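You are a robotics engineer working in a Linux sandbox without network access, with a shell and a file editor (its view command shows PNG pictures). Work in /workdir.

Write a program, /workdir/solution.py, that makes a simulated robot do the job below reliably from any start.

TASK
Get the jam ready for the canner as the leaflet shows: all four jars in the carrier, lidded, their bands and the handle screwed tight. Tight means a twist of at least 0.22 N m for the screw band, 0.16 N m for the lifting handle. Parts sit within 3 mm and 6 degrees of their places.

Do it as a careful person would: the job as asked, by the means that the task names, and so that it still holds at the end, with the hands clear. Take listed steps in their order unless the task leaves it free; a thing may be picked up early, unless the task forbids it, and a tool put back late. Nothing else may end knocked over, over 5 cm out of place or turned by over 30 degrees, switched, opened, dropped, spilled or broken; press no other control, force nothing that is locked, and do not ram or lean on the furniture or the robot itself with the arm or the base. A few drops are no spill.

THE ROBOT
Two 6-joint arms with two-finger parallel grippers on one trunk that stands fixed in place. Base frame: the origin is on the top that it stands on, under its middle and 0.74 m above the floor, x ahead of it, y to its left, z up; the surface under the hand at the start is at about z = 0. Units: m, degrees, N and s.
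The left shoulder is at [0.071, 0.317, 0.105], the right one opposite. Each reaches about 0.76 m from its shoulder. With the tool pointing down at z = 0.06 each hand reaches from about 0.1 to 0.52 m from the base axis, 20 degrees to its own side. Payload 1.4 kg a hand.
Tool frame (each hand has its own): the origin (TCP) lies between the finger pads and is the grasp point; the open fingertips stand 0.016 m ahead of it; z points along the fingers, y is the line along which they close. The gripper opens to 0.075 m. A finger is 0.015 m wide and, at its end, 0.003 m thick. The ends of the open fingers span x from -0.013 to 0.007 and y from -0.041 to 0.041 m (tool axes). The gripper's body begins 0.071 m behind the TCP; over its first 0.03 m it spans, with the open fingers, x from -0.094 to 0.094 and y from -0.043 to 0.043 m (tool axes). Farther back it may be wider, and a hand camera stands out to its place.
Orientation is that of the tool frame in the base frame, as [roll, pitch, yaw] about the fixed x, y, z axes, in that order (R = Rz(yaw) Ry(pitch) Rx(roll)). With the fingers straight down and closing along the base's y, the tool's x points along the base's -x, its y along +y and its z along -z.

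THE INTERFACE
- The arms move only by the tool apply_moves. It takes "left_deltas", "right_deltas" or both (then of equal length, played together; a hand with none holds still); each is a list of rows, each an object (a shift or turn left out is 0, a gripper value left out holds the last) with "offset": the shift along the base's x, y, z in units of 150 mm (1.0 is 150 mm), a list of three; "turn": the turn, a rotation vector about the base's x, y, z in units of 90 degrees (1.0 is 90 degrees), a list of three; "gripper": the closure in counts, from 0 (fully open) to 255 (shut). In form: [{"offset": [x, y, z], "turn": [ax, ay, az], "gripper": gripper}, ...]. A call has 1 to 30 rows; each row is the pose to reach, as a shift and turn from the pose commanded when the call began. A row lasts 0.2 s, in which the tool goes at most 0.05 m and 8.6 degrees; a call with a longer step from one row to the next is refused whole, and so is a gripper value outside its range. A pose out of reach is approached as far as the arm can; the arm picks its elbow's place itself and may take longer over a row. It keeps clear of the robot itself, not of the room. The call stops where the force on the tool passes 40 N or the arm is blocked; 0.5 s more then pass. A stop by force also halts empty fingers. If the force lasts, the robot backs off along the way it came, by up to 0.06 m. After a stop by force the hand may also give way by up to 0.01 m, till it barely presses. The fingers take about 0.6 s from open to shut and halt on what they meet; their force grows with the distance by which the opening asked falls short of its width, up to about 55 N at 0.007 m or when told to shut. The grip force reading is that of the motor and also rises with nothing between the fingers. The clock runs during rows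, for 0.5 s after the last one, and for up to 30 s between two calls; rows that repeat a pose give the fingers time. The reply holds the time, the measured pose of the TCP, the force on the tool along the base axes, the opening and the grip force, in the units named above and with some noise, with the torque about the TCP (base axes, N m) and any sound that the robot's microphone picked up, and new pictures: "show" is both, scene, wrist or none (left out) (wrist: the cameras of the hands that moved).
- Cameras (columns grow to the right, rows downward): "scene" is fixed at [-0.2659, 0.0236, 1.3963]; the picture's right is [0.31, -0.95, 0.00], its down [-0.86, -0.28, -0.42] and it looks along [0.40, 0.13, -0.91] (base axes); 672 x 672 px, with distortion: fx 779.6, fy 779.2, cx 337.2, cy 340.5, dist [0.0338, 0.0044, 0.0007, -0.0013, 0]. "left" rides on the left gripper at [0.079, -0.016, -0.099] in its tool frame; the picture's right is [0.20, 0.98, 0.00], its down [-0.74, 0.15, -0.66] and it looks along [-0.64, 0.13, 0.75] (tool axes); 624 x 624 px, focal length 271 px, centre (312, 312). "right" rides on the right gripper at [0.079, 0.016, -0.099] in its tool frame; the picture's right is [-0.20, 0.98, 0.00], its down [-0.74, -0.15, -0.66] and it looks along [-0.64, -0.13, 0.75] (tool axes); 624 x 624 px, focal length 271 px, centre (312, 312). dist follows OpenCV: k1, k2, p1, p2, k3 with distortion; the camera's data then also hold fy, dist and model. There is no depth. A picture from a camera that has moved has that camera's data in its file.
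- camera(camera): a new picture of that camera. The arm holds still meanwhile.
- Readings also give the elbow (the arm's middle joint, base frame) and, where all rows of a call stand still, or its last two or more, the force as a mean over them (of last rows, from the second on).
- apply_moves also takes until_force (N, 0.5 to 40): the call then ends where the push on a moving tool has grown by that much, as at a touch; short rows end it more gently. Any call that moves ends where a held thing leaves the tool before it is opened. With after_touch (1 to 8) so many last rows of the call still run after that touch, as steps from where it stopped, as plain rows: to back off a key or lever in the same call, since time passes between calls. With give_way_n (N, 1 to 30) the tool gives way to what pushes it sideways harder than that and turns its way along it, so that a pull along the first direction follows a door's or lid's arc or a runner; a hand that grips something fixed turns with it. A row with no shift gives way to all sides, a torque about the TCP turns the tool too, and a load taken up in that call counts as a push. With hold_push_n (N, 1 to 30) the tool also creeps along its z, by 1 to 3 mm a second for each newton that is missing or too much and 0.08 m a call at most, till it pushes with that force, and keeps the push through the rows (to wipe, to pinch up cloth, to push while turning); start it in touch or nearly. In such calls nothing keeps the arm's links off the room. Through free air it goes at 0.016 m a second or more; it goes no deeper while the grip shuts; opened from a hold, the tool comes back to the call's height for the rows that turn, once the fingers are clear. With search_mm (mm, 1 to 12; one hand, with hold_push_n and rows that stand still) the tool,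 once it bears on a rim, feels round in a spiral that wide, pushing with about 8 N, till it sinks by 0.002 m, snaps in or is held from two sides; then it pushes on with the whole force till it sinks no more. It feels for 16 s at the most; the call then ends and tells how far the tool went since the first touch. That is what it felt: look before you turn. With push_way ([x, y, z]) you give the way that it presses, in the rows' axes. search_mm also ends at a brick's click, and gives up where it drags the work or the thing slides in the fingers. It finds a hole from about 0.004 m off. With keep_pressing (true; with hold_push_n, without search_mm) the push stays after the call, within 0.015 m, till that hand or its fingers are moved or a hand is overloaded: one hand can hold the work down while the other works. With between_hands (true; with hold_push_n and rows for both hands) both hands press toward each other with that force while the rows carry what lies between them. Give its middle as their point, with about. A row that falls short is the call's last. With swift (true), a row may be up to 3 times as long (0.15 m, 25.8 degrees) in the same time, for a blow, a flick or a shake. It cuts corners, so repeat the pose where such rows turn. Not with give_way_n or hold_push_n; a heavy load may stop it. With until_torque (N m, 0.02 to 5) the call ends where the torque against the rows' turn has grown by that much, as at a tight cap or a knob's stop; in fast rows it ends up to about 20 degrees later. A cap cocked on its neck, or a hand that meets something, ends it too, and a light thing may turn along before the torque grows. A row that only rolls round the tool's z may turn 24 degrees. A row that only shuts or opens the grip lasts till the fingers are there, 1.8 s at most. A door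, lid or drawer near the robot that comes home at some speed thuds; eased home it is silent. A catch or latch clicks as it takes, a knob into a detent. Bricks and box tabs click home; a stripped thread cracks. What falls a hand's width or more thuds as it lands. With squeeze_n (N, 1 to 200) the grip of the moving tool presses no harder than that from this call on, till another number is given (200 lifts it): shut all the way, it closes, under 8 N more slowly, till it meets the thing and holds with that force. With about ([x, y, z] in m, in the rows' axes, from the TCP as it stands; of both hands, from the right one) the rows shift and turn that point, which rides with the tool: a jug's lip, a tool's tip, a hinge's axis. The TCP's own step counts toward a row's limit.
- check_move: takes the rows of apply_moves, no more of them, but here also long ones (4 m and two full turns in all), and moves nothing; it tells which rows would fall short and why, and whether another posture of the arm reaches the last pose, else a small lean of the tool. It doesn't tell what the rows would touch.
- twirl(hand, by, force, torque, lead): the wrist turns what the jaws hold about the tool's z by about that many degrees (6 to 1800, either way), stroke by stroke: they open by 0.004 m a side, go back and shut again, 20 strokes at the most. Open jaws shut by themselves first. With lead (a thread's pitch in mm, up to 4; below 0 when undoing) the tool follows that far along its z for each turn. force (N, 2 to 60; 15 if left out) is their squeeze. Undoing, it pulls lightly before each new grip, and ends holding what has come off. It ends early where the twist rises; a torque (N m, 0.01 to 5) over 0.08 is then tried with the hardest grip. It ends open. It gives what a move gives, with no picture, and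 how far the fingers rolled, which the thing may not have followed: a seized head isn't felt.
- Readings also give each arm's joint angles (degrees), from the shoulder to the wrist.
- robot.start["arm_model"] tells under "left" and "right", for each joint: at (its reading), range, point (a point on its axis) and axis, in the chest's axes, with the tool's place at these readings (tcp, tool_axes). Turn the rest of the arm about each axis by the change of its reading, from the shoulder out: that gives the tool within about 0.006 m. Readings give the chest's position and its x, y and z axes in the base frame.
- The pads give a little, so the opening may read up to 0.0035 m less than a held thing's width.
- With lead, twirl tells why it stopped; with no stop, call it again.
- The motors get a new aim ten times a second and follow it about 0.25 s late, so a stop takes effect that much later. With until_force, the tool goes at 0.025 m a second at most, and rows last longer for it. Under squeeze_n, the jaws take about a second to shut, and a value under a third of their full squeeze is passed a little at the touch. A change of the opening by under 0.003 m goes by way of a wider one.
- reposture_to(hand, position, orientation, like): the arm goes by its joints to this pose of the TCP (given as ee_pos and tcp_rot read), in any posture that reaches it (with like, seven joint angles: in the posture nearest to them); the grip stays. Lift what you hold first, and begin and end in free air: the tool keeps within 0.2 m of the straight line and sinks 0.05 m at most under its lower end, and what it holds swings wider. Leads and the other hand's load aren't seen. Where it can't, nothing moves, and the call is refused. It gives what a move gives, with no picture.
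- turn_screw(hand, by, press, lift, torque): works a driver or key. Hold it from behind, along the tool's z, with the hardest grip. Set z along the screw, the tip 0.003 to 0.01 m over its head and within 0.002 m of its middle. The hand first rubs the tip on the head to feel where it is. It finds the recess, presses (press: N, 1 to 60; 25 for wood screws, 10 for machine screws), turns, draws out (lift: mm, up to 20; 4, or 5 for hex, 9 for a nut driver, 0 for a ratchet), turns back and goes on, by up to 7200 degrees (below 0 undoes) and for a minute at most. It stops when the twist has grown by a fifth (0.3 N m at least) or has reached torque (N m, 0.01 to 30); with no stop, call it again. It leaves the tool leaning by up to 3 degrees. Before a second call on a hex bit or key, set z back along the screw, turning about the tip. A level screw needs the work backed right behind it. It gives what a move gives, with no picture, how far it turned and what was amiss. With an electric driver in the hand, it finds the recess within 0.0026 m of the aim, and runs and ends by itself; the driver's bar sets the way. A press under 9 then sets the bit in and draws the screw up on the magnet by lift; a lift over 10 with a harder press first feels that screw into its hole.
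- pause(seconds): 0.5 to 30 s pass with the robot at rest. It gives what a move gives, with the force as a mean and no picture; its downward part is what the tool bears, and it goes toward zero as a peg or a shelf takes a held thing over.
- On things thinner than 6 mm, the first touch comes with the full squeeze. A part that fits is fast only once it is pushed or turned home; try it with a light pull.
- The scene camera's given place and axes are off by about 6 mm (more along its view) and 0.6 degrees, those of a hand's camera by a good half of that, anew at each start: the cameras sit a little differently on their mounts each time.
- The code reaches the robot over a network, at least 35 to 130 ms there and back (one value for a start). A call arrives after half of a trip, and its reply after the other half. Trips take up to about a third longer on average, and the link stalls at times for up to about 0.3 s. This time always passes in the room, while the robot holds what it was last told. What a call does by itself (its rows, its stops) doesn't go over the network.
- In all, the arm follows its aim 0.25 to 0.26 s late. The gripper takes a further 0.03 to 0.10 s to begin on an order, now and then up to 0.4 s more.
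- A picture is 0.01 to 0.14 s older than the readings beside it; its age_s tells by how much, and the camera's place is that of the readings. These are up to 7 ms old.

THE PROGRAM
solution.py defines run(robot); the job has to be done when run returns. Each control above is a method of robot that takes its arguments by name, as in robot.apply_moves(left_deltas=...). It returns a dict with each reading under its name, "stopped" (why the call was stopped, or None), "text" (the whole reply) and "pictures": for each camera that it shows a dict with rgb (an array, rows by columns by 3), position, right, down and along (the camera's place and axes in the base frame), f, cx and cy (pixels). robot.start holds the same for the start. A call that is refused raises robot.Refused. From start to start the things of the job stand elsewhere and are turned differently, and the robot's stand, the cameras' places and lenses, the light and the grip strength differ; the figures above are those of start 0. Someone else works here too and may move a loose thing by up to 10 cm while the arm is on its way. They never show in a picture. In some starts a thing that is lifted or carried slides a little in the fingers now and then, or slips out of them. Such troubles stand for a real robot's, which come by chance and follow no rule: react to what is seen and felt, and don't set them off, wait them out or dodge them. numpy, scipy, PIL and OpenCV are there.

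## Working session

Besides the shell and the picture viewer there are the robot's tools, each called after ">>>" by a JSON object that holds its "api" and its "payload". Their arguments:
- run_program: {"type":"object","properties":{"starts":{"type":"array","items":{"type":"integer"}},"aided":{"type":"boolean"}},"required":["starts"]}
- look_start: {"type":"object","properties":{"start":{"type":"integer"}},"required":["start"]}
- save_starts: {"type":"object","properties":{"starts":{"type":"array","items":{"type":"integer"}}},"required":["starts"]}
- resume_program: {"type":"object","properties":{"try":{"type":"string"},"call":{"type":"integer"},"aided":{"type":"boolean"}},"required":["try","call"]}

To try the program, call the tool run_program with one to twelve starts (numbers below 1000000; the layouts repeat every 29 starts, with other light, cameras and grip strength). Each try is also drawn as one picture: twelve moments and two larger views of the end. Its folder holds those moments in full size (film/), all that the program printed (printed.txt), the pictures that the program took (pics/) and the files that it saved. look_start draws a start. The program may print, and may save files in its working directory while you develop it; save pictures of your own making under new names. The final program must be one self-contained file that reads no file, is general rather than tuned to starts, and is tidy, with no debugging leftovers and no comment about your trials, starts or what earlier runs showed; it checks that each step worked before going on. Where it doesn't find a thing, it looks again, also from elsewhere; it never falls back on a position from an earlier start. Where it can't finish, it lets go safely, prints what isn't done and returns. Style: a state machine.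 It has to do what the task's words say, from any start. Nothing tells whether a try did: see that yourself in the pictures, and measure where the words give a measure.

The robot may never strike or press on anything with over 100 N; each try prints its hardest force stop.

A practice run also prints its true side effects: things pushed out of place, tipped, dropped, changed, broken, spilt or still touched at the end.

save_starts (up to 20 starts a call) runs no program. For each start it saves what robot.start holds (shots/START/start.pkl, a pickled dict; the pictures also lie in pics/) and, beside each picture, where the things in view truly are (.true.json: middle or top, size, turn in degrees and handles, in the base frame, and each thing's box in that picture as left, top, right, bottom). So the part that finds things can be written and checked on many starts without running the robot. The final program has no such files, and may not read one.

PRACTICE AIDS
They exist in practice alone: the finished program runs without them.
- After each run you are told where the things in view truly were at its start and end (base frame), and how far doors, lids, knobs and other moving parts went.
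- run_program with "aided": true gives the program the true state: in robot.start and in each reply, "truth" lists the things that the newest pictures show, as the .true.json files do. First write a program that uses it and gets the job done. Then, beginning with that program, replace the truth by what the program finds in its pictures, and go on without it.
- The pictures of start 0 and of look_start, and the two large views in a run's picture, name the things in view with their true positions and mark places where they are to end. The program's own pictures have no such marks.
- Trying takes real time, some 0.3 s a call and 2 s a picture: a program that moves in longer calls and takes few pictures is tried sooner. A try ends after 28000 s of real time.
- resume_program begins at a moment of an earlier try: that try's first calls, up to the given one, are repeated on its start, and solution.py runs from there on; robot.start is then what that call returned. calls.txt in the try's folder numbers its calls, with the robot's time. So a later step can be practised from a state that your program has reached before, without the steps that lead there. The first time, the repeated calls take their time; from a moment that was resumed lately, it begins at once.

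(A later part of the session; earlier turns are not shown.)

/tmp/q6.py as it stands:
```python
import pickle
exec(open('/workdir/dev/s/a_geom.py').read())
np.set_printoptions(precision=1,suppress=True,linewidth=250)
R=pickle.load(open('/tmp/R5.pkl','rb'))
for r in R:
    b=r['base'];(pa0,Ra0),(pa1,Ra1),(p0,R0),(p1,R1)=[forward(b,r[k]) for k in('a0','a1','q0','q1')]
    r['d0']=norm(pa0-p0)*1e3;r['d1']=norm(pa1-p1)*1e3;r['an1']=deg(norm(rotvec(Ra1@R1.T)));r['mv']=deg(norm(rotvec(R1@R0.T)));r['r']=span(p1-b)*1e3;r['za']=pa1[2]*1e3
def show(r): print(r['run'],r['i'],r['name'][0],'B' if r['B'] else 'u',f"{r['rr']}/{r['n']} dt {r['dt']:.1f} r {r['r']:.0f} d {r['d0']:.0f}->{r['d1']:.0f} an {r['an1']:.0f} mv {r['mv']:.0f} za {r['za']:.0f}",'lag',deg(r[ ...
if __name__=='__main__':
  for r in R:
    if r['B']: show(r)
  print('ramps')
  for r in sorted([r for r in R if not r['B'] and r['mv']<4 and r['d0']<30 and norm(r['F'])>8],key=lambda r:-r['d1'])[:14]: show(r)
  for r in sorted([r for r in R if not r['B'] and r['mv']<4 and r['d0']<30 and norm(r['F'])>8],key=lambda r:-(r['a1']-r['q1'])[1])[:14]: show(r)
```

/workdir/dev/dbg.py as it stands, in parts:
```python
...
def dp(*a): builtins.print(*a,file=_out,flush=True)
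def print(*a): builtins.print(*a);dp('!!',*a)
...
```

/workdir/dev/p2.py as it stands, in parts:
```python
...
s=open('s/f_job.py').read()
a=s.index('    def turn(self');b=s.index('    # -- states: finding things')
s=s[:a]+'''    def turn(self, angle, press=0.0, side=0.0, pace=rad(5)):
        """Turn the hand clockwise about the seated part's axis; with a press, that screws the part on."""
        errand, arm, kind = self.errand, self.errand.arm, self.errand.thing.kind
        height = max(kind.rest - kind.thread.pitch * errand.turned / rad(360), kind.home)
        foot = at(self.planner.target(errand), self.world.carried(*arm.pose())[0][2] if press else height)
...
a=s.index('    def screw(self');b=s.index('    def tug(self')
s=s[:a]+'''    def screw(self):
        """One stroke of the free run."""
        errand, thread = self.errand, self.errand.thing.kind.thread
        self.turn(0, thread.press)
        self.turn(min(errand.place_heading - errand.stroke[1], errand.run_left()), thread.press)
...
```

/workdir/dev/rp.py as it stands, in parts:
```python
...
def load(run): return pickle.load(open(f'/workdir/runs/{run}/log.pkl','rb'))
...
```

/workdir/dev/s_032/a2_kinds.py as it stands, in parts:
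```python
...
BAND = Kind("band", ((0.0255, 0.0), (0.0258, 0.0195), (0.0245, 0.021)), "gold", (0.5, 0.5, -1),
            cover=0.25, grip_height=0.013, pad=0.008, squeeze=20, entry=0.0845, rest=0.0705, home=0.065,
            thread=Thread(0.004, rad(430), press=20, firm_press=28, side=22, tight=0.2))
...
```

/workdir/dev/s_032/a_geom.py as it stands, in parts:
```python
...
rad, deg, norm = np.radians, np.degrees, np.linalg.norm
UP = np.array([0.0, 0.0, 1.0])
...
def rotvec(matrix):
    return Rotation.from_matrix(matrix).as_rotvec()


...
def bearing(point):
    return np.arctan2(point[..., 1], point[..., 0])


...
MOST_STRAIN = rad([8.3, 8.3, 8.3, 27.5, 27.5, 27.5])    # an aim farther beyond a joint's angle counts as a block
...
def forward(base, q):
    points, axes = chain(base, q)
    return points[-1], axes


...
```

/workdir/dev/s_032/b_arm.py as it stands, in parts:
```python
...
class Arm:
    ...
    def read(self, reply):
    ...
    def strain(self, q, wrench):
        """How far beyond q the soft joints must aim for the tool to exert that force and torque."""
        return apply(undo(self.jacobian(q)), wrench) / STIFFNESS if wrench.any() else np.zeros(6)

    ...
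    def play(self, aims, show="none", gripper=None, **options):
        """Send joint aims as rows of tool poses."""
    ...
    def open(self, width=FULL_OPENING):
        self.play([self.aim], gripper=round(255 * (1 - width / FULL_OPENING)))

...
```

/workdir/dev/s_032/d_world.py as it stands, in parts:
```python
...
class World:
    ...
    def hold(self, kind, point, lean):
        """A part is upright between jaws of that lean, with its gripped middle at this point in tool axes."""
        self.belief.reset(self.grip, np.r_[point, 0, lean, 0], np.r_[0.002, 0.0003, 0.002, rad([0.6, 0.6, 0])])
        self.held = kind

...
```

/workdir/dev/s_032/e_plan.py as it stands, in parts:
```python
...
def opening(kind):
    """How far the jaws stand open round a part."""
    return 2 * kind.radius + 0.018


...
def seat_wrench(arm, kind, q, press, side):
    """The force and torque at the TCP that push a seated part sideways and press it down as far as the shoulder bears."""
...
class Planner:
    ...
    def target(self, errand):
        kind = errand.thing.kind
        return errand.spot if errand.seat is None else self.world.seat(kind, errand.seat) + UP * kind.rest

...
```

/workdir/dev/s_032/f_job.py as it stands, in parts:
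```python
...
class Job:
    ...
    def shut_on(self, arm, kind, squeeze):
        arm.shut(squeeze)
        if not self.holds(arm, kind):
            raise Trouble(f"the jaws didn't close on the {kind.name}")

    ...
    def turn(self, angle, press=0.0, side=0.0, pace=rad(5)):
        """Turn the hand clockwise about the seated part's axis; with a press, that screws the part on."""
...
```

```bash
cd /workdir/dev; cat > /tmp/tw2.py <<'P'
import glob,re,numpy as np
rows=[]
for f in sorted(glob.glob('/workdir/runs/03[12]_start*/out.txt')):
    cur=None
    for l in open(f):
        if 'choose ===' in l:
            m=re.search(r'=== (\w+) (\w+) lean (-?\d+).* to (\w+) .* r(\d+) roll',l);cur=dict(run=f.split('/')[-2],kind=m[1],arm=m[2][0],lean=m[3],r=int(m[5]),strokes=[]);rows.append(cur)
        elif '] tighten' in l and cur:
            S=[(int(a),int(b),int(c),float(d)) for a,b,c,d in re.findall(r'\[(\d+) (-?\d+)/(\d+) M(-?[\d.]+)',l)][1:]
            cur['strokes'].append((S,re.search(r'yaw (\S+) below (\S+) diff (\S+)',l).groups()))
out=[]
for c in rows:
    if c['kind']=='band' and len(c['strokes'])>1:
        idle=[s[3] for s in c['strokes'][0][0]];S=c['strokes'][-1][0]
        rises=[round(s[3]-idle[min(i,len(idle)-1)],2) for i,s in enumerate(S)]
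        try: slip=(float(c['strokes'][-2][1][1])-float(c['strokes'][-1][1][1]))%360
        except: slip=-1
        out.append((c['r'],c['run'],c['arm'],c['lean'],len(c['strokes']),'idle %.2f'%np.mean(idle),'F %d/%d'%(np.mean([s[1] for s in S]),np.mean([s[2] for s in S])),rises[-5:],'jarslip',slip))
for o in sorted(out): print(*o)
P
python /tmp/tw2.py
```

```text
163 032_start86 l 0 3 idle 0.07 F 26/16 [0.24, 0.19, 0.22] jarslip 25.0
175 032_start86 l 0 2 idle 0.10 F 25/19 [-0.01, 0.0, 0.07, 0.29, 0.27] jarslip 14.0
182 032_start62 l 8 3 idle 0.14 F 26/17 [0.18, 0.21, 0.2, 0.16, 0.25] jarslip 48.0
186 031_start20 l 8 3 idle 0.18 F 26/18 [0.17, 0.22, 0.2, 0.22] jarslip 39.0
197 032_start77 r 8 3 idle 0.11 F 26/21 [0.25, 0.3, 0.24] jarslip 29.0
216 032_start77 r 8 2 idle 0.09 F 25/21 [0.09, 0.22, 0.19, 0.19, 0.16] jarslip 38.0
221 031_start16 r 8 2 idle 0.17 F 26/18 [0.03, 0.06, 0.21, 0.29, 0.28] jarslip 25.0
223 032_start74 r 8 2 idle 0.15 F 25/19 [-0.14, 0.03, 0.19, 0.26, 0.26] jarslip 24.0
232 032_start62 l 8 2 idle 0.05 F 26/21 [0.0, -0.01, 0.15, 0.31, 0.27] jarslip 16.0
234 031_start20 l 8 2 idle 0.04 F 26/20 [0.03, 0.1, 0.23, 0.25, 0.32] jarslip 24.0
237 031_start16 r 8 2 idle 0.14 F 26/17 [-0.02, 0.01, 0.22, 0.26, 0.28] jarslip 23.0
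239 032_start74 r 8 2 idle 0.11 F 28/20 [0.04, 0.1, 0.13, 0.3, 0.32] jarslip 16.0
246 032_start71 l 8 2 idle 0.04 F 26/21 [-0.03, -0.02, 0.25, 0.27, 0.31] jarslip 23.0
252 032_start12 l 15 2 idle 0.07 F 28/22 [0.0, 0.15, 0.2, 0.25, 0.32] jarslip 25.0
256 032_start86 l 8 2 idle 0.10 F 27/20 [-0.07, 0.14, 0.21, 0.24, 0.22] jarslip 25.0
263 032_start86 l 15 2 idle 0.07 F 27/21 [-0.04, -0.04, 0.09, 0.29, 0.25] jarslip 15.0
264 031_start17 l 15 2 idle 0.02 F 27/21 [0.01, 0.04, 0.28, 0.25, 0.21] jarslip 23.0
267 032_start79 l 15 3 idle 0.21 F 25/15 [0.23, 0.18, 0.2] jarslip 30.0
274 031_start18 l 15 7 idle 0.27 F 25/15 [0.14, 0.13, 0.16, 0.12, 0.12] jarslip 79.0
274 032_start76 l 8 2 idle 0.13 F 25/19 [-0.04, 0.08, 0.19, 0.24, 0.21] jarslip 27.0
275 032_start62 l 15 2 idle 0.18 F 27/16 [-0.03, 0.07, 0.18, 0.26, 0.25] jarslip 24.0
276 031_start20 l 8 2 idle -0.01 F 26/20 [0.0, -0.02, 0.06, 0.3, 0.25] jarslip 12.0
278 032_start71 l 15 2 idle 0.17 F 26/15 [0.01, 0.11, 0.23, 0.18, 0.28] jarslip 25.0
279 032_start79 l 0 2 idle 0.08 F 25/17 [0.01, 0.12, 0.17, 0.25, 0.2] jarslip 26.0
281 032_start66 l 15 2 idle 0.01 F 25/19 [0.01, 0.12, 0.26, 0.21, 0.23] jarslip 24.0
282 031_start15 l 15 2 idle 0.19 F 27/18 [0.02, -0.07, 0.11, 0.27, 0.26] jarslip 12.0
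282 031_start15 l 15 3 idle 0.19 F 26/16 [0.17, 0.31, 0.24] jarslip 30.0
283 032_start12 l 22 2 idle 0.22 F 28/17 [-0.02, 0.01, 0.24, 0.22, 0.3] jarslip 23.0
283 032_start60 l 22 2 idle -0.01 F 25/22 [0.09, 0.09, 0.26, 0.23, 0.29] jarslip 24.0
288 032_start83 l 22 2 idle 0.23 F 26/16 [0.01, 0.09, 0.27, 0.21, 0.19] jarslip 23.0
290 031_start14 l 15 2 idle 0.15 F 28/19 [0.01, -0.01, 0.18, 0.24, 0.29] jarslip 17.0
290 032_start77 r 15 2 idle 0.04 F 27/21 [0.0, 0.09, 0.25, 0.26, 0.25] jarslip 24.0
303 032_start77 r 15 2 idle 0.06 F 27/22 [-0.03, 0.02, 0.08, 0.32, 0.25] jarslip 15.0
308 032_start62 l 15 2 idle 0.17 F 26/18 [0.02, 0.03, 0.22, 0.24, 0.23] jarslip 25.0
309 031_start20 l 22 2 idle 0.24 F 26/16 [-0.05, -0.03, 0.22, 0.23, 0.19] jarslip 17.0
309 032_start60 l 15 2 idle 0.04 F 26/20 [0.0, -0.02, 0.13, 0.28, 0.27] jarslip 18.0
311 032_start66 l 15 2 idle 0.17 F 26/16 [0.0, 0.1, 0.19, 0.18, 0.26] jarslip 25.0
315 031_start16 r 15 2 idle 0.02 F 26/21 [-0.04, 0.06, 0.1, 0.28, 0.25] jarslip 14.0
315 031_start22 l 15 2 idle -0.01 F 27/22 [0.03, 0.05, 0.06, 0.3, 0.33] jarslip 15.0
317 031_start17 r 8 2 idle 0.13 F 26/19 [-0.03, 0.14, 0.2, 0.21, 0.24] jarslip 28.0
317 032_start74 r 15 2 idle 0.07 F 25/22 [-0.03, -0.04, 0.21, 0.26, 0.26] jarslip 13.0
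318 032_start83 l 15 2 idle 0.18 F 26/17 [0.04, 0.14, 0.19, 0.23, 0.21] jarslip 27.0
321 031_start14 l 15 2 idle 0.09 F 27/23 [-0.05, 0.08, 0.26, 0.17, 0.24] jarslip 21.0
326 031_start16 r 15 2 idle 0.04 F 26/21 [0.03, -0.03, 0.04, 0.23, 0.34] jarslip 12.0
328 032_start74 r 15 2 idle 0.05 F 26/20 [0.01, 0.02, 0.18, 0.24, 0.27] jarslip 17.0
330 031_start18 l 15 2 idle 0.25 F 29/18 [-0.06, -0.05, 0.16, 0.29, 0.29] jarslip 12.0
330 031_start24 l 15 2 idle 0.16 F 27/18 [0.0, 0.08, 0.25, 0.22, 0.23] jarslip 24.0
330 032_start76 l 15 2 idle 0.05 F 27/21 [-0.04, 0.04, 0.13, 0.28, 0.25] jarslip 15.0
335 031_start36 l 15 2 idle 0.04 F 26/21 [0.05, -0.01, 0.07, 0.28, 0.3] jarslip 14.0
338 032_start71 l 15 2 idle 0.16 F 25/17 [-0.04, 0.11, 0.24, 0.17, 0.26] jarslip 24.0
344 032_start12 l 15 2 idle 0.17 F 26/18 [0.01, 0.01, 0.07, 0.29, 0.29] jarslip 16.0
358 032_start76 l 15 2 idle 0.14 F 25/16 [-0.08, 0.01, 0.19, 0.27, 0.22] jarslip 17.0
359 031_start23 r 15 2 idle 0.03 F 25/21 [-0.03, 0.02, 0.12, 0.25, 0.26] jarslip 14.0
360 032_start79 l 15 2 idle 0.17 F 24/17 [-0.07, 0.11, 0.24, 0.25, 0.29] jarslip 27.0
362 031_start24 l 22 2 idle 0.06 F 28/23 [-0.01, -0.09, 0.1, 0.26, 0.25] jarslip 17.0
363 032_start71 l 29 2 idle 0.01 F 26/21 [0.04, 0.05, 0.13, 0.3, 0.22] jarslip 16.0
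367 032_start79 l 29 2 idle -0.01 F 27/22 [-0.01, 0.07, 0.27, 0.22, 0.23] jarslip 25.0
368 032_start12 l 22 2 idle 0.19 F 26/18 [0.0, 0.06, 0.24, 0.25, 0.15] jarslip 22.0
371 031_start22 l 15 2 idle 0.02 F 25/21 [0.06, 0.03, 0.17, 0.22, 0.37] jarslip 12.0
374 031_start15 l 15 2 idle 0.18 F 25/17 [0.0, 0.07, 0.23, 0.21, 0.28] jarslip 24.0
374 032_start66 l 15 2 idle 0.05 F 24/19 [-0.03, 0.0, 0.14, 0.29, 0.29] jarslip 17.0
375 031_start15 l 15 2 idle 0.19 F 26/18 [-0.08, -0.02, 0.21, 0.21, 0.21] jarslip 26.0
376 032_start60 l 15 2 idle 0.08 F 24/19 [-0.02, 0.0, 0.18, 0.25, 0.25] jarslip 16.0
379 031_start34 l 15 2 idle 0.07 F 25/20 [0.0, 0.11, 0.17, 0.24, 0.25] jarslip 27.0
379 032_start83 l 15 2 idle 0.18 F 25/17 [-0.02, 0.03, 0.18, 0.29, 0.29] jarslip 25.0
382 031_start14 l 15 2 idle 0.14 F 25/18 [0.0, 0.13, 0.18, 0.25, 0.22] jarslip 27.0
383 031_start17 r 15 2 idle 0.04 F 28/20 [-0.02, 0.11, 0.24, 0.22, 0.19] jarslip 27.0
392 031_start17 r 15 2 idle 0.16 F 26/18 [0.07, 0.06, 0.28, 0.24, 0.22] jarslip 24.0
395 032_start60 l 15 2 idle 0.05 F 26/20 [-0.06, -0.01, 0.15, 0.24, 0.25] jarslip 19.0
397 032_start66 l 15 2 idle 0.06 F 24/19 [-0.06, 0.01, 0.16, 0.25, 0.29] jarslip 18.0
399 031_start22 l 29 2 idle 0.24 F 25/16 [-0.01, -0.05, 0.25, 0.24, 0.22] jarslip 18.0
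399 031_start36 l 22 2 idle 0.08 F 27/22 [-0.03, 0.07, 0.24, 0.22, 0.25] jarslip 26.0
402 032_start69 l 15 2 idle 0.18 F 26/17 [0.0, 0.07, 0.2, 0.24, 0.23] jarslip 23.0
403 032_start76 l 15 2 idle 0.04 F 26/21 [0.01, 0.07, 0.19, 0.3, 0.33] jarslip 26.0
403 032_start83 l 15 2 idle 0.22 F 25/16 [-0.03, -0.02, 0.17, 0.24, 0.26] jarslip 23.0
404 031_start23 l 15 2 idle 0.09 F 25/19 [0.02, 0.01, 0.2, 0.21, 0.2] jarslip 20.0
405 031_start18 l 29 2 idle 0.03 F 27/23 [-0.02, -0.01, 0.0, 0.32, 0.29] jarslip 13.0
406 031_start14 l 22 2 idle 0.06 F 27/22 [-0.04, -0.03, 0.2, 0.31, 0.28] jarslip 18.0
415 031_start36 l 15 2 idle 0.07 F 26/21 [-0.09, -0.01, 0.2, 0.24, 0.2] jarslip 25.0
416 031_start34 r 15 2 idle 0.05 F 25/20 [0.05, 0.01, 0.17, 0.32, 0.29] jarslip 15.0
421 031_start24 l 22 2 idle 0.19 F 27/17 [-0.04, -0.04, 0.07, 0.26, 0.29] jarslip 16.0
426 031_start23 r 15 2 idle 0.05 F 25/21 [-0.02, 0.09, 0.22, 0.23, 0.17] jarslip 25.0
433 031_start23 r 15 2 idle 0.04 F 25/20 [0.01, 0.01, 0.15, 0.24, 0.25] jarslip 17.0
433 032_start69 r 15 2 idle 0.16 F 25/17 [0.2, 0.17, 0.2, 0.23, 0.28] jarslip 44.0
443 031_start22 l 22 2 idle 0.02 F 26/22 [-0.06, -0.06, 0.16, 0.24, 0.21] jarslip 17.0
448 031_start24 l 22 2 idle 0.07 F 27/23 [-0.01, 0.11, 0.15, 0.28, 0.27] jarslip 27.0
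455 031_start34 l 22 3 idle 0.06 F 25/19 [0.01, 0.17, 0.21, 0.28] jarslip 18.0
467 031_start36 l 22 2 idle 0.04 F 26/21 [-0.06, 0.08, 0.26, 0.16, 0.32] jarslip 25.0
489 032_start69 l 29 2 idle 0.02 F 21/18 [0.09, 0.14, 0.17, 0.26, 0.24] jarslip 35.0
491 031_start34 r 22 2 idle 0.03 F 21/17 [0.21, 0.2, 0.21] jarslip 23.0
```

```bash
cd /workdir/dev; cat > /tmp/t0.py <<'P'
import sys,pickle,glob,re,numpy as np
exec(open('/workdir/dev/s/a_geom.py').read())
from collections import defaultdict
D=defaultdict(list)
for run in sorted(glob.glob('/workdir/runs/03[12]_start*')):
    log,_=pickle.load(open(f'{run}/log.pkl','rb'))
    st={};last=0;kind=None
    for l in open(f'{run}/out.txt'):
        m=re.match(r'\[(\d+) \d+s\] (\w+)',l)
        if m:
            for c in range(last+1,int(m[1])+1): st[c]=(m[2],kind)
            last=int(m[1])
            if '===' in l: kind=l.split('=== ')[1].split()[0]
    prev={}
    for i,(n,k,o) in enumerate(log,1):
        for name in('left','right'):
            if name+'_ee_pos' not in o: continue
            q6=o[name+'_joint angles'][6];ax=Rotation.from_euler('xyz',o[name+'_tcp_rot'],degrees=True).as_matrix()
            if name in prev and name+'_deltas' in k and abs(q6-prev[name])>8 and i in st and not o['stopped']:
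                F,M=np.array(o[name+'_ft_force']),np.array(o[name+'_moment'])
                t6=(M+np.cross(ax@[.044,0,0],F)*0)@ax[:,2]
                D[st[i][0],st[i][1] if st[i][0] in('screw','regrip','tighten','engage') else '',np.sign(q6-prev[name])].append((t6,M[2]))
            prev[name]=q6
for k,v in sorted(D.items(),key=str):
    v=np.array(v)
    if len(v)>8: print(k,len(v),'tool z %.3f +- %.3f   base z %.3f +- %.3f'%(v[:,0].mean(),v[:,0].std(),v[:,1].mean(),v[:,1].std()))
P
python /tmp/t0.py
```

```text
('approach', '', np.float64(-1.0)) 137 tool z -0.007 +- 0.033   base z 0.008 +- 0.037
('approach', '', np.float64(1.0)) 167 tool z 0.009 +- 0.030   base z -0.013 +- 0.034
('calibrate', '', np.float64(-1.0)) 96 tool z -0.003 +- 0.034   base z 0.002 +- 0.040
('calibrate', '', np.float64(1.0)) 97 tool z 0.003 +- 0.033   base z 0.001 +- 0.038
('carry', '', np.float64(-1.0)) 63 tool z -0.006 +- 0.028   base z 0.008 +- 0.031
('carry', '', np.float64(1.0)) 79 tool z 0.008 +- 0.031   base z -0.012 +- 0.035
('check', '', np.float64(-1.0)) 11 tool z -0.031 +- 0.023   base z 0.033 +- 0.025
('engage', 'band', np.float64(-1.0)) 25 tool z 0.057 +- 0.034   base z -0.057 +- 0.024
('engage', 'band', np.float64(1.0)) 70 tool z 0.051 +- 0.028   base z -0.053 +- 0.022
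('engage', 'handle', np.float64(-1.0)) 9 tool z 0.091 +- 0.172   base z -0.099 +- 0.173
('engage', 'handle', np.float64(1.0)) 20 tool z 0.379 +- 0.172   base z -0.413 +- 0.181
('finish', '', np.float64(1.0)) 17 tool z 0.020 +- 0.034   base z -0.032 +- 0.042
('recover', '', np.float64(-1.0)) 111 tool z -0.004 +- 0.036   base z 0.005 +- 0.038
('recover', '', np.float64(1.0)) 182 tool z 0.070 +- 0.117   base z 0.075 +- 0.160
('regrip', 'band', np.float64(-1.0)) 102 tool z 0.016 +- 0.021   base z -0.024 +- 0.022
('regrip', 'band', np.float64(1.0)) 290 tool z 0.016 +- 0.021   base z -0.025 +- 0.021
('regrip', 'handle', np.float64(-1.0)) 32 tool z 0.024 +- 0.020   base z -0.034 +- 0.021
('regrip', 'handle', np.float64(1.0)) 288 tool z 0.012 +- 0.022   base z -0.024 +- 0.021
('screw', 'band', np.float64(-1.0)) 290 tool z -0.053 +- 0.062   base z 0.064 +- 0.025
('screw', 'band', np.float64(1.0)) 91 tool z -0.066 +- 0.060   base z 0.073 +- 0.020
('screw', 'handle', np.float64(-1.0)) 336 tool z -0.147 +- 0.083   base z 0.063 +- 0.021
('screw', 'handle', np.float64(1.0)) 42 tool z -0.122 +- 0.081   base z 0.063 +- 0.029
('survey', '', np.float64(1.0)) 10 tool z 0.026 +- 0.019   base z -0.029 +- 0.020
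('tighten', 'band', np.float64(-1.0)) 934 tool z -0.201 +- 0.265   base z 0.175 +- 0.133
('tighten', 'band', np.float64(1.0)) 270 tool z -0.255 +- 0.212   base z 0.140 +- 0.116
('tighten', 'handle', np.float64(-1.0)) 357 tool z -0.101 +- 0.115   base z 0.108 +- 0.118
('tighten', 'handle', np.float64(1.0)) 39 tool z -0.175 +- 0.119   base z 0.133 +- 0.145
```

```bash
cd /workdir/dev; cat res.sh build.sh x.py y.py; ls ../runs/032_start69 | grep snap | tr '\n' ' '; grep -n "tighten\|engage" ../runs/032_start69/out.txt | cut -c1-60 | head -30
```

```text
#!/bin/bash
# res.sh RUN CALL STATE [extra.py]: build a program that goes on from that snapshot
cd /workdir/dev
f=$(printf "../runs/$1/snap_%04d_$3.b64" $2)
{ echo "SNAP='$(cat $f)';FIRST='$3';CALL0=$2;VERB=False;YAWS=True"; [ -n "$4" ] && cat $4; } > xr.py
./build.sh dev xr.py
#!/bin/bash
# build.sh            -> final file;  build.sh dev [extra.py] -> with the debugging tail
cd /workdir/dev
cat s/a_geom.py s/a2_kinds.py s/b_arm.py s/c_view.py s/d_world.py s/e_plan.py s/f_job.py > ../solution.py
if [ "$1" = dev ]; then
  echo "KEEP=True;YAWS=VERB=False;SNAP=STOP=HOOK=None;MORE=''" >> ../solution.py
  [ -n "$2" ] && cat "$2" >> ../solution.py
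  cat dbg.py >> ../solution.py
fi
python -m py_compile ../solution.py && wc -l ../solution.py
VERB=True;YAWS=True
def STOP(s,name): return True
def HOOK(job):
    e=job.errand;a=e.arm;K=BAND;b=bearing(job.planner.target(e)-a.base)
    def show(t):
        P,R=forward(a.base,a.aim);p,r=forward(a.base,a.q)
        dp(t,'%.0f'%deg(e.turned),'F',a.force,'Mz %.2f'%a.moment[2],'gap',deg(a.aim-a.q),'mm %.0f deg %.0f'%(norm(P-p)*1e3,deg(norm(rotvec(R@r.T)))))
    _G['state']='x'
    for roll,S in ((0,21),(10,21),(0,21),(0,18),(10,21)):
        a.open(opening(K));job.world.hold(K,UP*K.pad,e.lean)
        job.turn(e.place_heading-b-rad(roll));job.shut_on(a,K,200);dp('start',roll,S)
        try:
            job.turn(0,28,S);show('load')
            for k in range(5+roll//10): job.turn(STEP,28,S,pace=rad(3.5));show('turn')
            job.turn(0)
        except Trouble as t:
            dp('  ',t);e.place_heading+=wrap(heading_and_lean(a.pose()[1])[0]-e.place_heading)
snap_0038_choose.b64 snap_0044_carry.b64 snap_0051_choose.b64 snap_0057_carry.b64 snap_0064_choose.b64 snap_0071_carry.b64 snap_0083_choose.b64 snap_0091_carry.b64 snap_0099_choose.b64 snap_0115_carry.b64 snap_0125_choose.b64 snap_0132_carry.b64 snap_0141_choose.b64 snap_0152_carry.b64 snap_0163_choose.b64 snap_0172_carry.b64 snap_0185_choose.b64 snap_0198_carry.b64 snap_0206_choose.b64 snap_0217_carry.b64 snap_0228_choose.b64 snap_0235_carry.b64 snap_0241_engage.b64 snap_0258_tighten.b64 snap_0272_tighten.b64 snap_0284_choose.b64 snap_0293_carry.b64 snap_0299_engage.b64 snap_0316_tighten.b64 snap_0330_tighten.b64 snap_0344_choose.b64 snap_0350_carry.b64 snap_0355_engage.b64 snap_0377_tighten.b64 snap_0389_tighten.b64 snap_0402_tighten.b64 snap_0415_tighten.b64 snap_0428_tighten.b64 snap_0441_tighten.b64 snap_0454_tighten.b64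 snap_0467_tighten.b64 snap_0480_choose.b64 snap_0487_carry.b64 snap_0495_choose.b64 snap_0505_carry.b64 snap_0513_engage.b64 snap_0535_tighten.b64 snap_0541_tighten.b64 snap_0548_tighten.b64 snap_0554_tighten.b64 snap_0561_tighten.b64 snap_0567_tighten.b64 snap_0574_tighten.b64 snap_0588_tighten.b64 snap_0599_choose.b64 snap_0606_carry.b64 snap_0611_carry.b64 snap_0622_engage.b64 snap_0702_tighten.b64 snap_0717_tighten.b64 snap_0732_choose.b64 129:[241 646s] place off [-0.5  0.9 -0.7] F [ 2.4 -0.6  4.4]
130:[243 651s] engage turned 0 w 0.0499 
138:[269 704s] tighten turned 430 w 0.0506 [350 16/15 M0.02 
141:[281 720s] tighten turned 490 w 0.0502 [430 18/15 M-0.02
152:[299 766s] place off [-0.7 -1.2 -0.4] F [2.7 3.  3.4] ->
153:[301 772s] engage turned 0 w 0.0506 
161:[327 825s] tighten turned 430 w 0.0501 [350 17/15 M-0.03
164:[341 845s] tighten turned 510 w 0.0504 [430 17/15 M0.00 
175:[355 877s] place off [-0.8 -1.1 -1.4] F [2.8 1.9 4.5] ->
176:[357 882s] engage turned 0 w 0.0501 
187:!! tighten: the right arm was stopped: stopped in row 3 
192:!! tighten: the right arm was stopped: stopped in row 3 
197:!! tighten: the right arm was stopped: stopped in row 3 
202:!! tighten: the right arm was stopped: stopped in row 3 
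207:!! tighten: the right arm was stopped: stopped in row 3 
212:!! tighten: the right arm was stopped: stopped in row 3 
217:!! tighten: the right arm was stopped: stopped in row 3 
222:!! tighten: the right arm was stopped: stopped in row 3 
243:[513 1154s] place off [ 0.6  1.2 -1.5] F [ 3.4 -1.5  1.7
244:[515 1159s] engage turned 0 w 0.0506 [820 10/13 M-0.10 z
255:!! tighten: the left arm was stopped: stopped in row 6 (
260:!! tighten: the left arm was stopped: stopped in row 3 (
265:!! tighten: the left arm was stopped: stopped in row 5 (
270:!! tighten: the left arm was stopped: stopped in row 3 (
275:!! tighten: the left arm was stopped: stopped in row 5 (
280:!! tighten: the left arm was stopped: stopped in row 3 (
285:[585 1264s] tighten turned 454 w 0.0502 [374 13/9 M-0.07
288:[596 1279s] tighten turned 504 w 0.0507 [454 14/9 M-0.12
301:[622 1346s] place off [-3.8  0.7 -1.1] F [-1.1  0.2  5.6
302:[624 1349s] engage turned 0 w 0.0307 
```

```bash
cd /workdir/dev; cat > y.py <<'P'
def STOP(s,name): return True
def HOOK(job):
    e=job.errand;a=e.arm;K=BAND;b=bearing(job.planner.target(e)-a.base)
    MOST_STRAIN[1]=1
    def txt():
        P,R=forward(a.base,a.aim);p,r=forward(a.base,a.q)
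        return f'F {a.force} lag {deg(a.aim-a.q)} d {(P-p)*1e3} {norm(P-p)*1e3:.0f} ang {deg(norm(rotvec(R@r.T))):.0f}'
    _G['state']='x'
    def ramp(name,press,side,below=0.038,**opt):
        global PUSH_BELOW
        PUSH_BELOW=below
        q=a.q+a.slack;last=None
        try:
            for f in np.r_[0.1,0.2,0.3,np.arange(0.4,1.31,0.05)]:
                w=seat_wrench(a,K,a.q,press*f,side*f);a.wrench=w
                tgt=a.q+a.strain(a.q,w)
                a.play([(a.aim+tgt)/2,tgt,tgt,tgt],**opt);last=f'{f:.2f} '+txt()
                if norm(a.force)>35: break
            dp(name,'free  ',last)
            a.play(np.linspace(a.aim,a.q,9)[1:]);a.wrench=np.zeros(6)
        except Trouble as t:
            dp(name,'BLOCK at %.2f'%f,last,str(t)[28:60])
    for roll in (0,40):
        a.open(opening(K));job.world.hold(K,UP*K.pad,e.lean)
        job.turn(e.place_heading-b-rad(roll));job.shut_on(a,K,200);dp('roll',roll,deg(a.q))
        ramp('press',28,0);ramp('press',28,0);ramp('minus',28,-20);ramp('plus',28,20);ramp('minus-half',28,-10);ramp('plus-half',28,10)
        ramp('minus hi',28,-20,0.03);ramp('minus lo',28,-20,0.055)
        if roll==0:
            ramp('minus torque',28,-20,until_torque=5);ramp('minus giveway',28,-20,give_way_n=30);ramp('minus force',28,-20,until_force=40)
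P
./res.sh 032_start69 377 tighten y.py
```

```text
1668 ../solution.py
```

>>> {"api": "resume_program", "payload": {"try": "032_start69", "call": 377, "aided": true}}

```text
start 69: the program ran to its end; ended at 1409 s after 356 calls; force stops 0; side effects: jam band2 is still touched; picture: runs/033_start69/film.png
truly, at the start (base frame, m): jar carrier middle [0.435, 0.027, 0.013], turned -98.0 degrees; jam jar middle [0.351, 0.227, 0.035], turned 128.0 degrees; jar lid middle [0.2, -0.146, 0.008], turned 36.0 degrees; jam jar middle [0.232, 0.082, 0.035], turned -105.0 degrees; jar lid middle [0.31, -0.162, 0.008], turned 169.0 degrees; jam jar middle [0.194, 0.221, 0.035], turned -63.0 degrees; jar lid middle [0.389, -0.147, 0.008], turned 16.0 degrees; jam jar middle [0.225, 0.332, 0.035], turned -173.0 degrees; jar lid middle [0.492, -0.15, 0.008], turned -43.0 degrees; screw band middle [0.159, -0.006, 0.011], turned 119.0 degrees; screw band middle [0.28, -0.27, 0.011], turned -59.0 degrees; screw band middle [0.465, -0.246, 0.011], turned 25.0 degrees; screw band middle [0.275, -0.37, 0.011], turned 111.0 degrees; handle holder middle [0.323, 0.49, 0.014], turned -90.0 degrees; leaflet middle [0.679, 0.065, 0.133], turned -92.0 degrees
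truly, at the end (base frame, m): jar carrier middle [0.44, 0.021, 0.013], turned -96.0 degrees; jam jar middle [0.399, 0.071, 0.04], turned 171.0 degrees; jar lid middle [0.398, 0.071, 0.077], turned 137.0 degrees; jam jar middle [0.389, -0.021, 0.04], turned -57.0 degrees; jar lid middle [0.388, -0.021, 0.077], turned -140.0 degrees; jam jar middle [0.491, 0.061, 0.04], turned -9.0 degrees; jar lid middle [0.482, -0.031, 0.077], turned 90.0 degrees; jam jar middle [0.482, -0.031, 0.04], turned -149.0 degrees; jar lid middle [0.491, 0.062, 0.077], turned 23.0 degrees; screw band middle [0.399, 0.071, 0.075], turned 123.0 degrees; screw band middle [0.389, -0.021, 0.075], turned -82.0 degrees; screw band middle [0.482, -0.031, 0.077], turned 128.0 degrees; screw band middle [0.275, -0.37, 0.011], turned 111.0 degrees; lifting handle middle [0.205, 0.408, 0.062], turned -83.0 degrees; leaflet middle [0.679, 0.065, 0.133], turned -92.0 degrees; handle holder middle [0.323, 0.49, 0.014], turned -90.0 degrees
```

```bash
cd /workdir; grep -v "text" runs/033_start69/out.txt | cut -c1-220
```

```text
roll 0 [33.7 32.3 73.4 44.3  0.3  2. ]
press BLOCK at 1.10 1.05 F [ 0.  -0.9 29.4] lag [ 0.1  9.8  6.9 12.1 -0.   0. ] d [ -84.8  -56.2 -106.2] 147 ang 29 topped in row 4 (right hand): th
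press BLOCK at 1.10 1.05 F [ 1.4  1.  29.2] lag [ 0.1  9.8  6.9 12.3 -0.1  0. ] d [ -85.4  -56.7 -106.3] 148 ang 29 topped in row 4 (right hand): th
minus BLOCK at 1.00 0.95 F [-9.8 14.3 25.5] lag [ -6.4   8.7   6.1  11.3 -22.2   6.5] d [ -25.2 -148.6  -81.5] 171 ang 36 topped in row 4 (right hand): th
plus BLOCK at 0.90 0.85 F [  7.8 -14.6  21.6] lag [ 6.   7.8  5.3 10.6 19.6 -5.8] d [-132.8   32.6  -77.2] 157 ang 33 topped in row 4 (right hand): th
minus-half BLOCK at 1.10 1.05 F [-6.8  7.4 27.6] lag [ -3.5   9.8   6.8  12.3 -12.2   3.6] d [ -54.4 -109.2 -101.2] 159 ang 32 topped in row 4 (right hand): th
plus-half BLOCK at 1.15 1.10 F [ 5.9 -9.2 30.2] lag [ 3.9 10.2  7.  13.1 12.5 -3.6] d [-128.2   -9.7 -103.9] 165 ang 34 topped in row 3 (right hand): th
minus hi free   1.05 F [-9.1 17.5 29.5] lag [ -7.1   9.8   6.7  12.5 -23.7   6.8] d [ -32.6 -161.6  -88. ] 187 ang 40
minus lo BLOCK at 0.95 0.90 F [-7.9 14.4 23.7] lag [ -6.2   8.    6.   11.1 -22.5   7.2] d [ -23.1 -146.6  -76.7] 167 ang 36 topped in row 4 (right hand): th
minus torque BLOCK at 1.00 0.95 F [-8.2 14.4 25.5] lag [ -6.5   8.5   6.3  11.5 -22.1   6.7] d [ -27.7 -149.8  -81.1] 173 ang 36 topped in row 4 (right hand): th
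minus giveway BLOCK at 0.95 0.90 F [-8.6 13.8 23. ] lag [ -6.1   8.1   5.8  11.3 -21.    6.2] d [ -25.5 -142.3  -79. ] 165 ang 35 topped in row 4 (right hand): th
minus force BLOCK at 1.00 0.95 F [-10.   15.4  25. ] lag [ -6.5   8.6   6.1  11.4 -22.1   6.7] d [ -27.  -149.1  -81.2] 172 ang 36 topped in row 4 (right hand): th
roll 40 [29.9 37.  63.8 55.2 19.5 41.5]
press BLOCK at 1.15 1.10 F [ 1.6  0.1 31.1] lag [ 0.2 10.4  6.6  9.5 -5.1  0.2] d [ -67.8  -55.3 -109.6] 140 ang 27 topped in row 3 (right hand): th
press BLOCK at 1.10 1.05 F [-0.7 -0.9 27.9] lag [ 0.2  9.9  6.3  9.3 -5.   0.2] d [ -65.3  -53.2 -106.1] 135 ang 26 topped in row 4 (right hand): th
minus free   1.10 F [-20.4   5.9  29.2] lag [ -5.9   9.6   4.  -12.9 -24.8   7.7] d [  77.6 -105.9  -83.8] 156 ang 27
plus BLOCK at 0.65 0.60 F [11.2 -2.4 16.8] lag [ 3.3  6.   5.1 18.9  8.  -4.2] d [-120.8  -16.2  -58.9] 135 ang 33 topped in row 4 (right hand): th
minus-half BLOCK at 1.15 1.10 F [-9.1  3.5 30.5] lag [ -2.9   9.9   5.6  -1.5 -15.    3.8] d [   4.5  -77.1 -108.3] 133 ang 21 topped in row 4 (right hand): th
plus-half BLOCK at 0.95 0.90 F [ 6.5 -3.4 23. ] lag [ 2.5  8.3  6.8 18.4  3.7 -3.2] d [-120.   -36.4  -82.8] 150 ang 35 topped in row 4 (right hand): th
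minus hi free   1.10 F [-20.5   6.   29.3] lag [ -5.9   9.8   3.9 -11.5 -24.2   7.2] d [  71.6 -106.7  -86.7] 155 ang 27
minus lo free   1.10 F [-18.7   7.5  30.2] lag [ -6.    9.6   3.5 -13.3 -26.1   8.7] d [  82.6 -108.9  -77.7] 157 ang 29
END calls 733 time 1408.8 cpu 3.961275029
```

```bash
cd /workdir/dev; python /tmp/q5.py; cat > /tmp/q7.py <<'P'
exec(open('/tmp/q6.py').read().split("if __name__")[0])
U=[r for r in R if not r['B'] and r['run'][:3]>='026']
for r in U: r['f']=norm(r['F'])
for lo in range(8,40,2):
    B=sorted([r for r in U if lo<=r['f']<lo+2],key=lambda r:-r['d1'])
    print(lo,len(B),' '.join(f"{r['d1']:.0f}@{r['f']:.1f}(r{r['r']:.0f})" for r in B[:6]))
for c in (2.5,3,3.5,4,4.5):
    v=np.sort([r['d1']-c*r['f'] for r in U if r['f']>10])[::-1];print(c,v[:14])
P
python /tmp/q7.py
```

```text
8 6 93@9.6(r497) 70@9.8(r497) 63@9.6(r485) 59@9.3(r494) 53@8.9(r498) 51@9.7(r494)
10 23 85@10.5(r484) 81@10.2(r497) 79@11.1(r493) 77@12.0(r493) 73@11.4(r498) 67@11.8(r497)
12 62 96@12.3(r485) 84@13.8(r493) 81@13.6(r493) 81@13.2(r493) 79@12.0(r495) 79@13.4(r494)
14 53 113@15.5(r495) 108@15.8(r482) 104@14.1(r496) 103@15.7(r484) 98@15.7(r494) 96@15.8(r483)
16 100 120@17.5(r483) 119@17.5(r481) 116@17.6(r446) 116@17.9(r446) 113@17.5(r485) 112@17.5(r485)
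18 259 127@18.8(r457) 126@19.3(r456) 126@19.6(r435) 125@19.4(r481) 123@18.2(r494) 118@20.0(r491)
20 114 134@20.3(r494) 131@20.7(r497) 130@20.6(r483) 127@21.2(r437) 125@21.3(r481) 125@21.5(r493)
22 88 146@22.2(r495) 137@23.4(r496) 136@23.9(r491) 135@22.5(r480) 134@24.0(r498) 133@23.6(r493)
24 52 150@24.1(r494) 147@24.9(r489) 145@24.4(r479) 145@25.3(r494) 144@25.5(r482) 143@24.8(r489)
26 55 160@27.4(r494) 157@27.2(r492) 156@26.5(r489) 155@27.0(r494) 155@28.0(r489) 154@27.8(r483)
28 108 168@30.0(r456) 167@28.8(r489) 164@29.5(r482) 163@29.5(r489) 163@29.9(r489) 163@28.2(r489)
30 395 171@31.9(r488) 171@30.8(r489) 170@30.4(r489) 169@31.0(r489) 168@32.0(r435) 168@31.2(r455)
32 414 179@33.3(r488) 169@32.9(r409) 167@32.4(r481) 167@33.1(r434) 164@32.2(r485) 164@32.1(r393)
34 337 187@35.5(r488) 175@34.8(r390) 159@35.2(r458) 159@35.0(r353) 158@35.2(r457) 155@35.3(r394)
36 120 163@36.6(r392) 158@36.3(r503) 155@36.5(r437) 155@36.1(r502) 155@36.3(r502) 154@37.6(r435)
38 8 136@38.3(r399) 130@38.3(r407) 127@38.0(r408) 123@38.2(r357) 115@38.6(r359) 111@38.4(r330)
2.5 [98.1 95.8 95.  94.2 93.7 93.  92.3 91.8 91.6 91.2 91.  90.5 89.7 89.7]
3 [80.6 80.4 79.4 79.2 79.  78.3 78.2 78.1 78.  77.5 76.8 76.3 76.1 75.4]
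3.5 [68.3 66.2 65.5 64.4 64.1 63.8 63.  63.  62.9 62.8 62.6 62.6 62.5 61.8]
4 [57.2 53.4 52.7 52.  51.7 51.2 50.7 50.7 50.  49.9 49.8 49.4 49.3 48.6]
4.5 [46.2 43.5 42.6 42.5 41.6 41.3 41.2 40.7 40.7 40.1 39.6 38.3 38.  37.9]
```

```bash
cd /workdir; grep -nE "===|!!|text|recover" runs/032_start62/out.txt | grep -v taken | cut -c1-330 | head -70; grep -c "held False" runs/03[12]*/out.txt | tr '\n' ' '
```

```text
11:[36 141s] choose === jar left lean 15 from [273.5 371.8] r225 roll 0 to 3 [334.8 160.5] r308 roll 0 stroke None 0.0 cost -2.0
22:[49 174s] choose === jar left lean 15 from [180.4 436.7] r182 roll 30 to 2 [256.9 108.8] r274 roll 0 stroke None 0.0 cost -1.7
33:[66 216s] choose === jar left lean 15 from [393.2 370.9] r341 roll 0 to 0 [283.  238.3] r231 roll -10 stroke None 0.0 cost -1.1
44:[82 254s] choose === jar left lean 8 from [109.2 559.9] r265 roll 0 to 1 [205.3 186.7] r184 roll 10 stroke None 0.0 cost -0.7
55:[101 300s] choose === lid left lean 22 from [439.  -27.8] r501 roll 0 to 3 [334.6 160.6] r308 roll 0 stroke None 0.0 cost -1.3
57:[105 314s] choose === lid left lean 22 from [ 262.8 -171.6] r513 roll 0 to 2 [256.9 108.8] r274 roll 0 stroke None 0.0 cost -1.1
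68:[123 355s] choose === lid left lean 22 from [467.8  43.5] r482 roll 30 to 3 [334.6 160.4] r308 roll 0 stroke None 0.0 cost -0.9
79:[146 407s] choose === lid right lean 15 from [ 388.5 -210.7] r340 roll 0 to None [312.  -4.] r389 roll 0 stroke None 0.0 cost -0.6
90:[162 449s] choose === lid left lean 15 from [311.8  -3.8] r395 roll 10 to 1 [205.5 186.3] r185 roll 10 stroke None 0.0 cost -2.2
101:[182 503s] choose === lid left lean 35 from [60.3 95.5] r205 roll -50 to 0 [283.2 238.1] r232 roll 10 stroke None 0.0 cost 0.2
112:[199 546s] choose === band left lean 15 from [223.8 -31.5] r370 roll 0 to 2 [257.2 108.6] r275 roll 0 stroke [ 90. -90.  50. -30.] -22 cost -1.0
135:[254 661s] choose === band left lean 15 from [355.8 -80.9] r482 roll 0 to 3 [334.4 159.2] r308 roll 0 stroke [ 90. -90.  50. -30.] -22 cost -0.3
158:[311 778s] choose === band right lean -12 from [ 166.2 -315.5] r107 roll -40 to None [136. -52.] r259 roll 0 stroke None 0.0 cost 3.7
169:[327 820s] choose === band left lean 8 from [133.3 -55.9] r363 roll 0 to 0 [283.  236.9] r232 roll 0 stroke [ 90. -90.  40. -50.] 22 cost -0.0
192:[389 952s] choose === band left lean -24 from [  23.2 -150.6] r452 roll 100 to None [152.  -4.] r318 roll 70 stroke None 0.0 cost 8.7
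193:    text 393 ["left hand out of reach, approached as far as the arm can: row 4 (row 4: the arm would meet the robot's body; short by 0.005 m and 0.0 degrees)"]
194:!! approach: the left arm was stopped: out of reach
195:[397 973s] recover -> choose
196:[397 973s] choose === band left lean -24 from [  22.6 -150. ] r452 roll 100 to None [152.  -4.] r318 roll 70 stroke None 0.0 cost 8.1
197:    text 400 ["left hand out of reach, approached as far as the arm can: row 4 (row 4: the arm would meet the robot's body; short by 0.004 m and 0.0 degrees)"]
198:!! approach: the left arm was stopped: out of reach
199:[404 988s] recover -> choose
200:[404 988s] choose === band right lean -24 from [  22.9 -150.2] r154 roll -60 to None [200. -52.] r285 roll -70 stroke None 0.0 cost 7.8
201:    text 411 ["right hand out of reach, approached as far as the arm can: row 3 (row 3: the arm would meet the robot's body; short by 0.004 m and 0.0 degrees)"]
202:!! approach: the right arm was stopped: out of reach
203:[416 1028s] recover -> choose
204:[416 1028s] choose === band left lean -24 from [  23.5 -150.8] r452 roll 100 to None [152.  -4.] r318 roll 70 stroke None 0.0 cost 10.3
205:    text 423 ["left hand out of reach, approached as far as the arm can: row 4 (row 4: the arm would meet the robot's body; short by 0.006 m and 0.0 degrees)"]
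206:!! approach: the left arm was stopped: out of reach
207:[427 1060s] recover -> choose
208:[427 1060s] choose === band left lean -34 from [  23.2 -150.7] r452 roll 100 to None [200. -52.] r379 roll 90 stroke None 0.0 cost 9.1
209:    text 430 ["left hand out of reach, approached as far as the arm can: row 5 (row 5: the arm would meet the robot's body; short by 0.017 m and 0.0 degrees)"]
210:!! approach: the left arm was stopped: out of reach
211:[434 1073s] recover -> choose
212:[434 1073s] choose === band right lean -24 from [  21.5 -150.2] r155 roll -60 to None [200. -52.] r285 roll -70 stroke None 0.0 cost 9.1
213:    text 441 ["right hand out of reach, approached as far as the arm can: row 3 (row 3: the arm would meet the robot's body; short by 0.009 m and 1.0 degrees)"]
214:!! approach: the right arm was stopped: out of reach
215:[446 1114s] recover -> choose
216:[446 1114s] choose === band left lean -24 from [  23.5 -150.9] r452 roll 100 to None [152.  -4.] r318 roll 70 stroke None 0.0 cost 11.4
217:    text 453 ["left hand out of reach, approached as far as the arm can: row 5 (row 5: the arm would meet the robot's body; short by 0.015 m and 0.0 degrees)"]
218:!! approach: the left arm was stopped: out of reach
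219:[457 1147s] recover -> choose
220:[457 1147s] choose === band left lean -34 from [  23.  -150.8] r452 roll 100 to None [200. -52.] r379 roll 90 stroke None 0.0 cost 10.1
221:    text 460 ["left hand out of reach, approached as far as the arm can: row 4 (row 4: the arm would meet the robot's body; short by 0.004 m and 0.0 degrees)"]
222:!! approach: the left arm was stopped: out of reach
223:[464 1160s] recover -> choose
224:[464 1160s] choose === band right lean -24 from [  21.7 -150.1] r155 roll -60 to None [200. -52.] r285 roll -70 stroke None 0.0 cost 10.1
225:    text 471 ["right hand out of reach, approached as far as the arm can: row 3 (row 3: the arm would meet the robot's body; short by 0.009 m and 0.0 degrees)"]
226:!! approach: the right arm was stopped: out of reach
227:[476 1199s] recover -> choose
228:[476 1199s] choose === band left lean -24 from [  22.9 -150.9] r452 roll 100 to None [152.  -4.] r318 roll 70 stroke None 0.0 cost 12.5
229:    text 483 ["left hand out of reach, approached as far as the arm can: row 5 (row 5: the arm would meet the robot's body; short by 0.015 m and 0.0 degrees)"]
230:!! approach: the left arm was stopped: out of reach
231:[487 1231s] recover -> choose
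232:[487 1231s] choose === band left lean -34 from [  23.2 -150.8] r452 roll 100 to None [200. -52.] r379 roll 90 stroke None 0.0 cost 11.1
233:    text 490 ["left hand out of reach, approached as far as the arm can: row 4 (row 4: the arm would meet the robot's body; short by 0.004 m and 0.0 degrees)"]
234:!! approach: the left arm was stopped: out of reach
235:[494 1244s] recover -> choose
236:[494 1244s] choose === band left lean -24 from [  22.7 -150.6] r452 roll 100 to None [152.  -4.] r318 roll 70 stroke None 0.0 cost 16.2
237:    text 497 ["left hand out of reach, approached as far as the arm can: row 4 (row 4: the arm would meet the robot's body; short by 0.004 m and 0.0 degrees)"]
238:!! approach: the left arm was stopped: out of reach
239:[501 1258s] recover -> choose
240:[501 1258s] choose === band left lean -34 from [  23.2 -150.9] r452 roll 100 to None [136. -52.] r360 roll 90 stroke None 0.0 cost 13.7
241:    text 504 ["left hand out of reach, approached as far as the arm can: row 5 (row 5: the arm would meet the robot's body; short by 0.018 m and 0.0 degrees)"]
242:!! approach: the left arm was stopped: out of reach
243:[508 1271s] recover -> choose
244:[508 1271s] choose === band left lean -34 from [  22.  -149.9] r451 roll 100 to None [200. -52.] r379 roll 90 stroke None 0.0 cost 13.1
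245:    text 511 ["left hand out of reach, approached as far as the arm can: row 4 (row 4: the arm would meet the robot's body; short by 0.003 m and 0.0 degrees)"]
246:!! approach: the left arm was stopped: out of reach
247:[515 1285s] recover -> choose
runs/031_start12/out.txt:0 runs/031_start14/out.txt:1 runs/031_start15/out.txt:2 runs/031_start16/out.txt:0 runs/031_start17/out.txt:1 runs/031_start18/out.txt:5 runs/031_start20/out.txt:0 runs/031_start22/out.txt:0 runs/031_start23/out.txt:0 runs/031_start24/out.txt:0 runs/031_start34/out.txt:0 runs/031_start36/out.txt:0 runs/032_start12/out.txt:0 runs/032_start60/out.txt:0 runs/032_start62/out.txt:0 runs/032_start66/out.txt:0 runs/032_start69/out.txt:0 runs/032_start71/out.txt:0 runs/032_start74/out.txt:0 runs/032_start76/out.txt:0 runs/032_start77/out.txt:7 runs/032_start79/out.txt:0 runs/032_start83/out.txt:1 runs/032_start86/out.txt:0 
```

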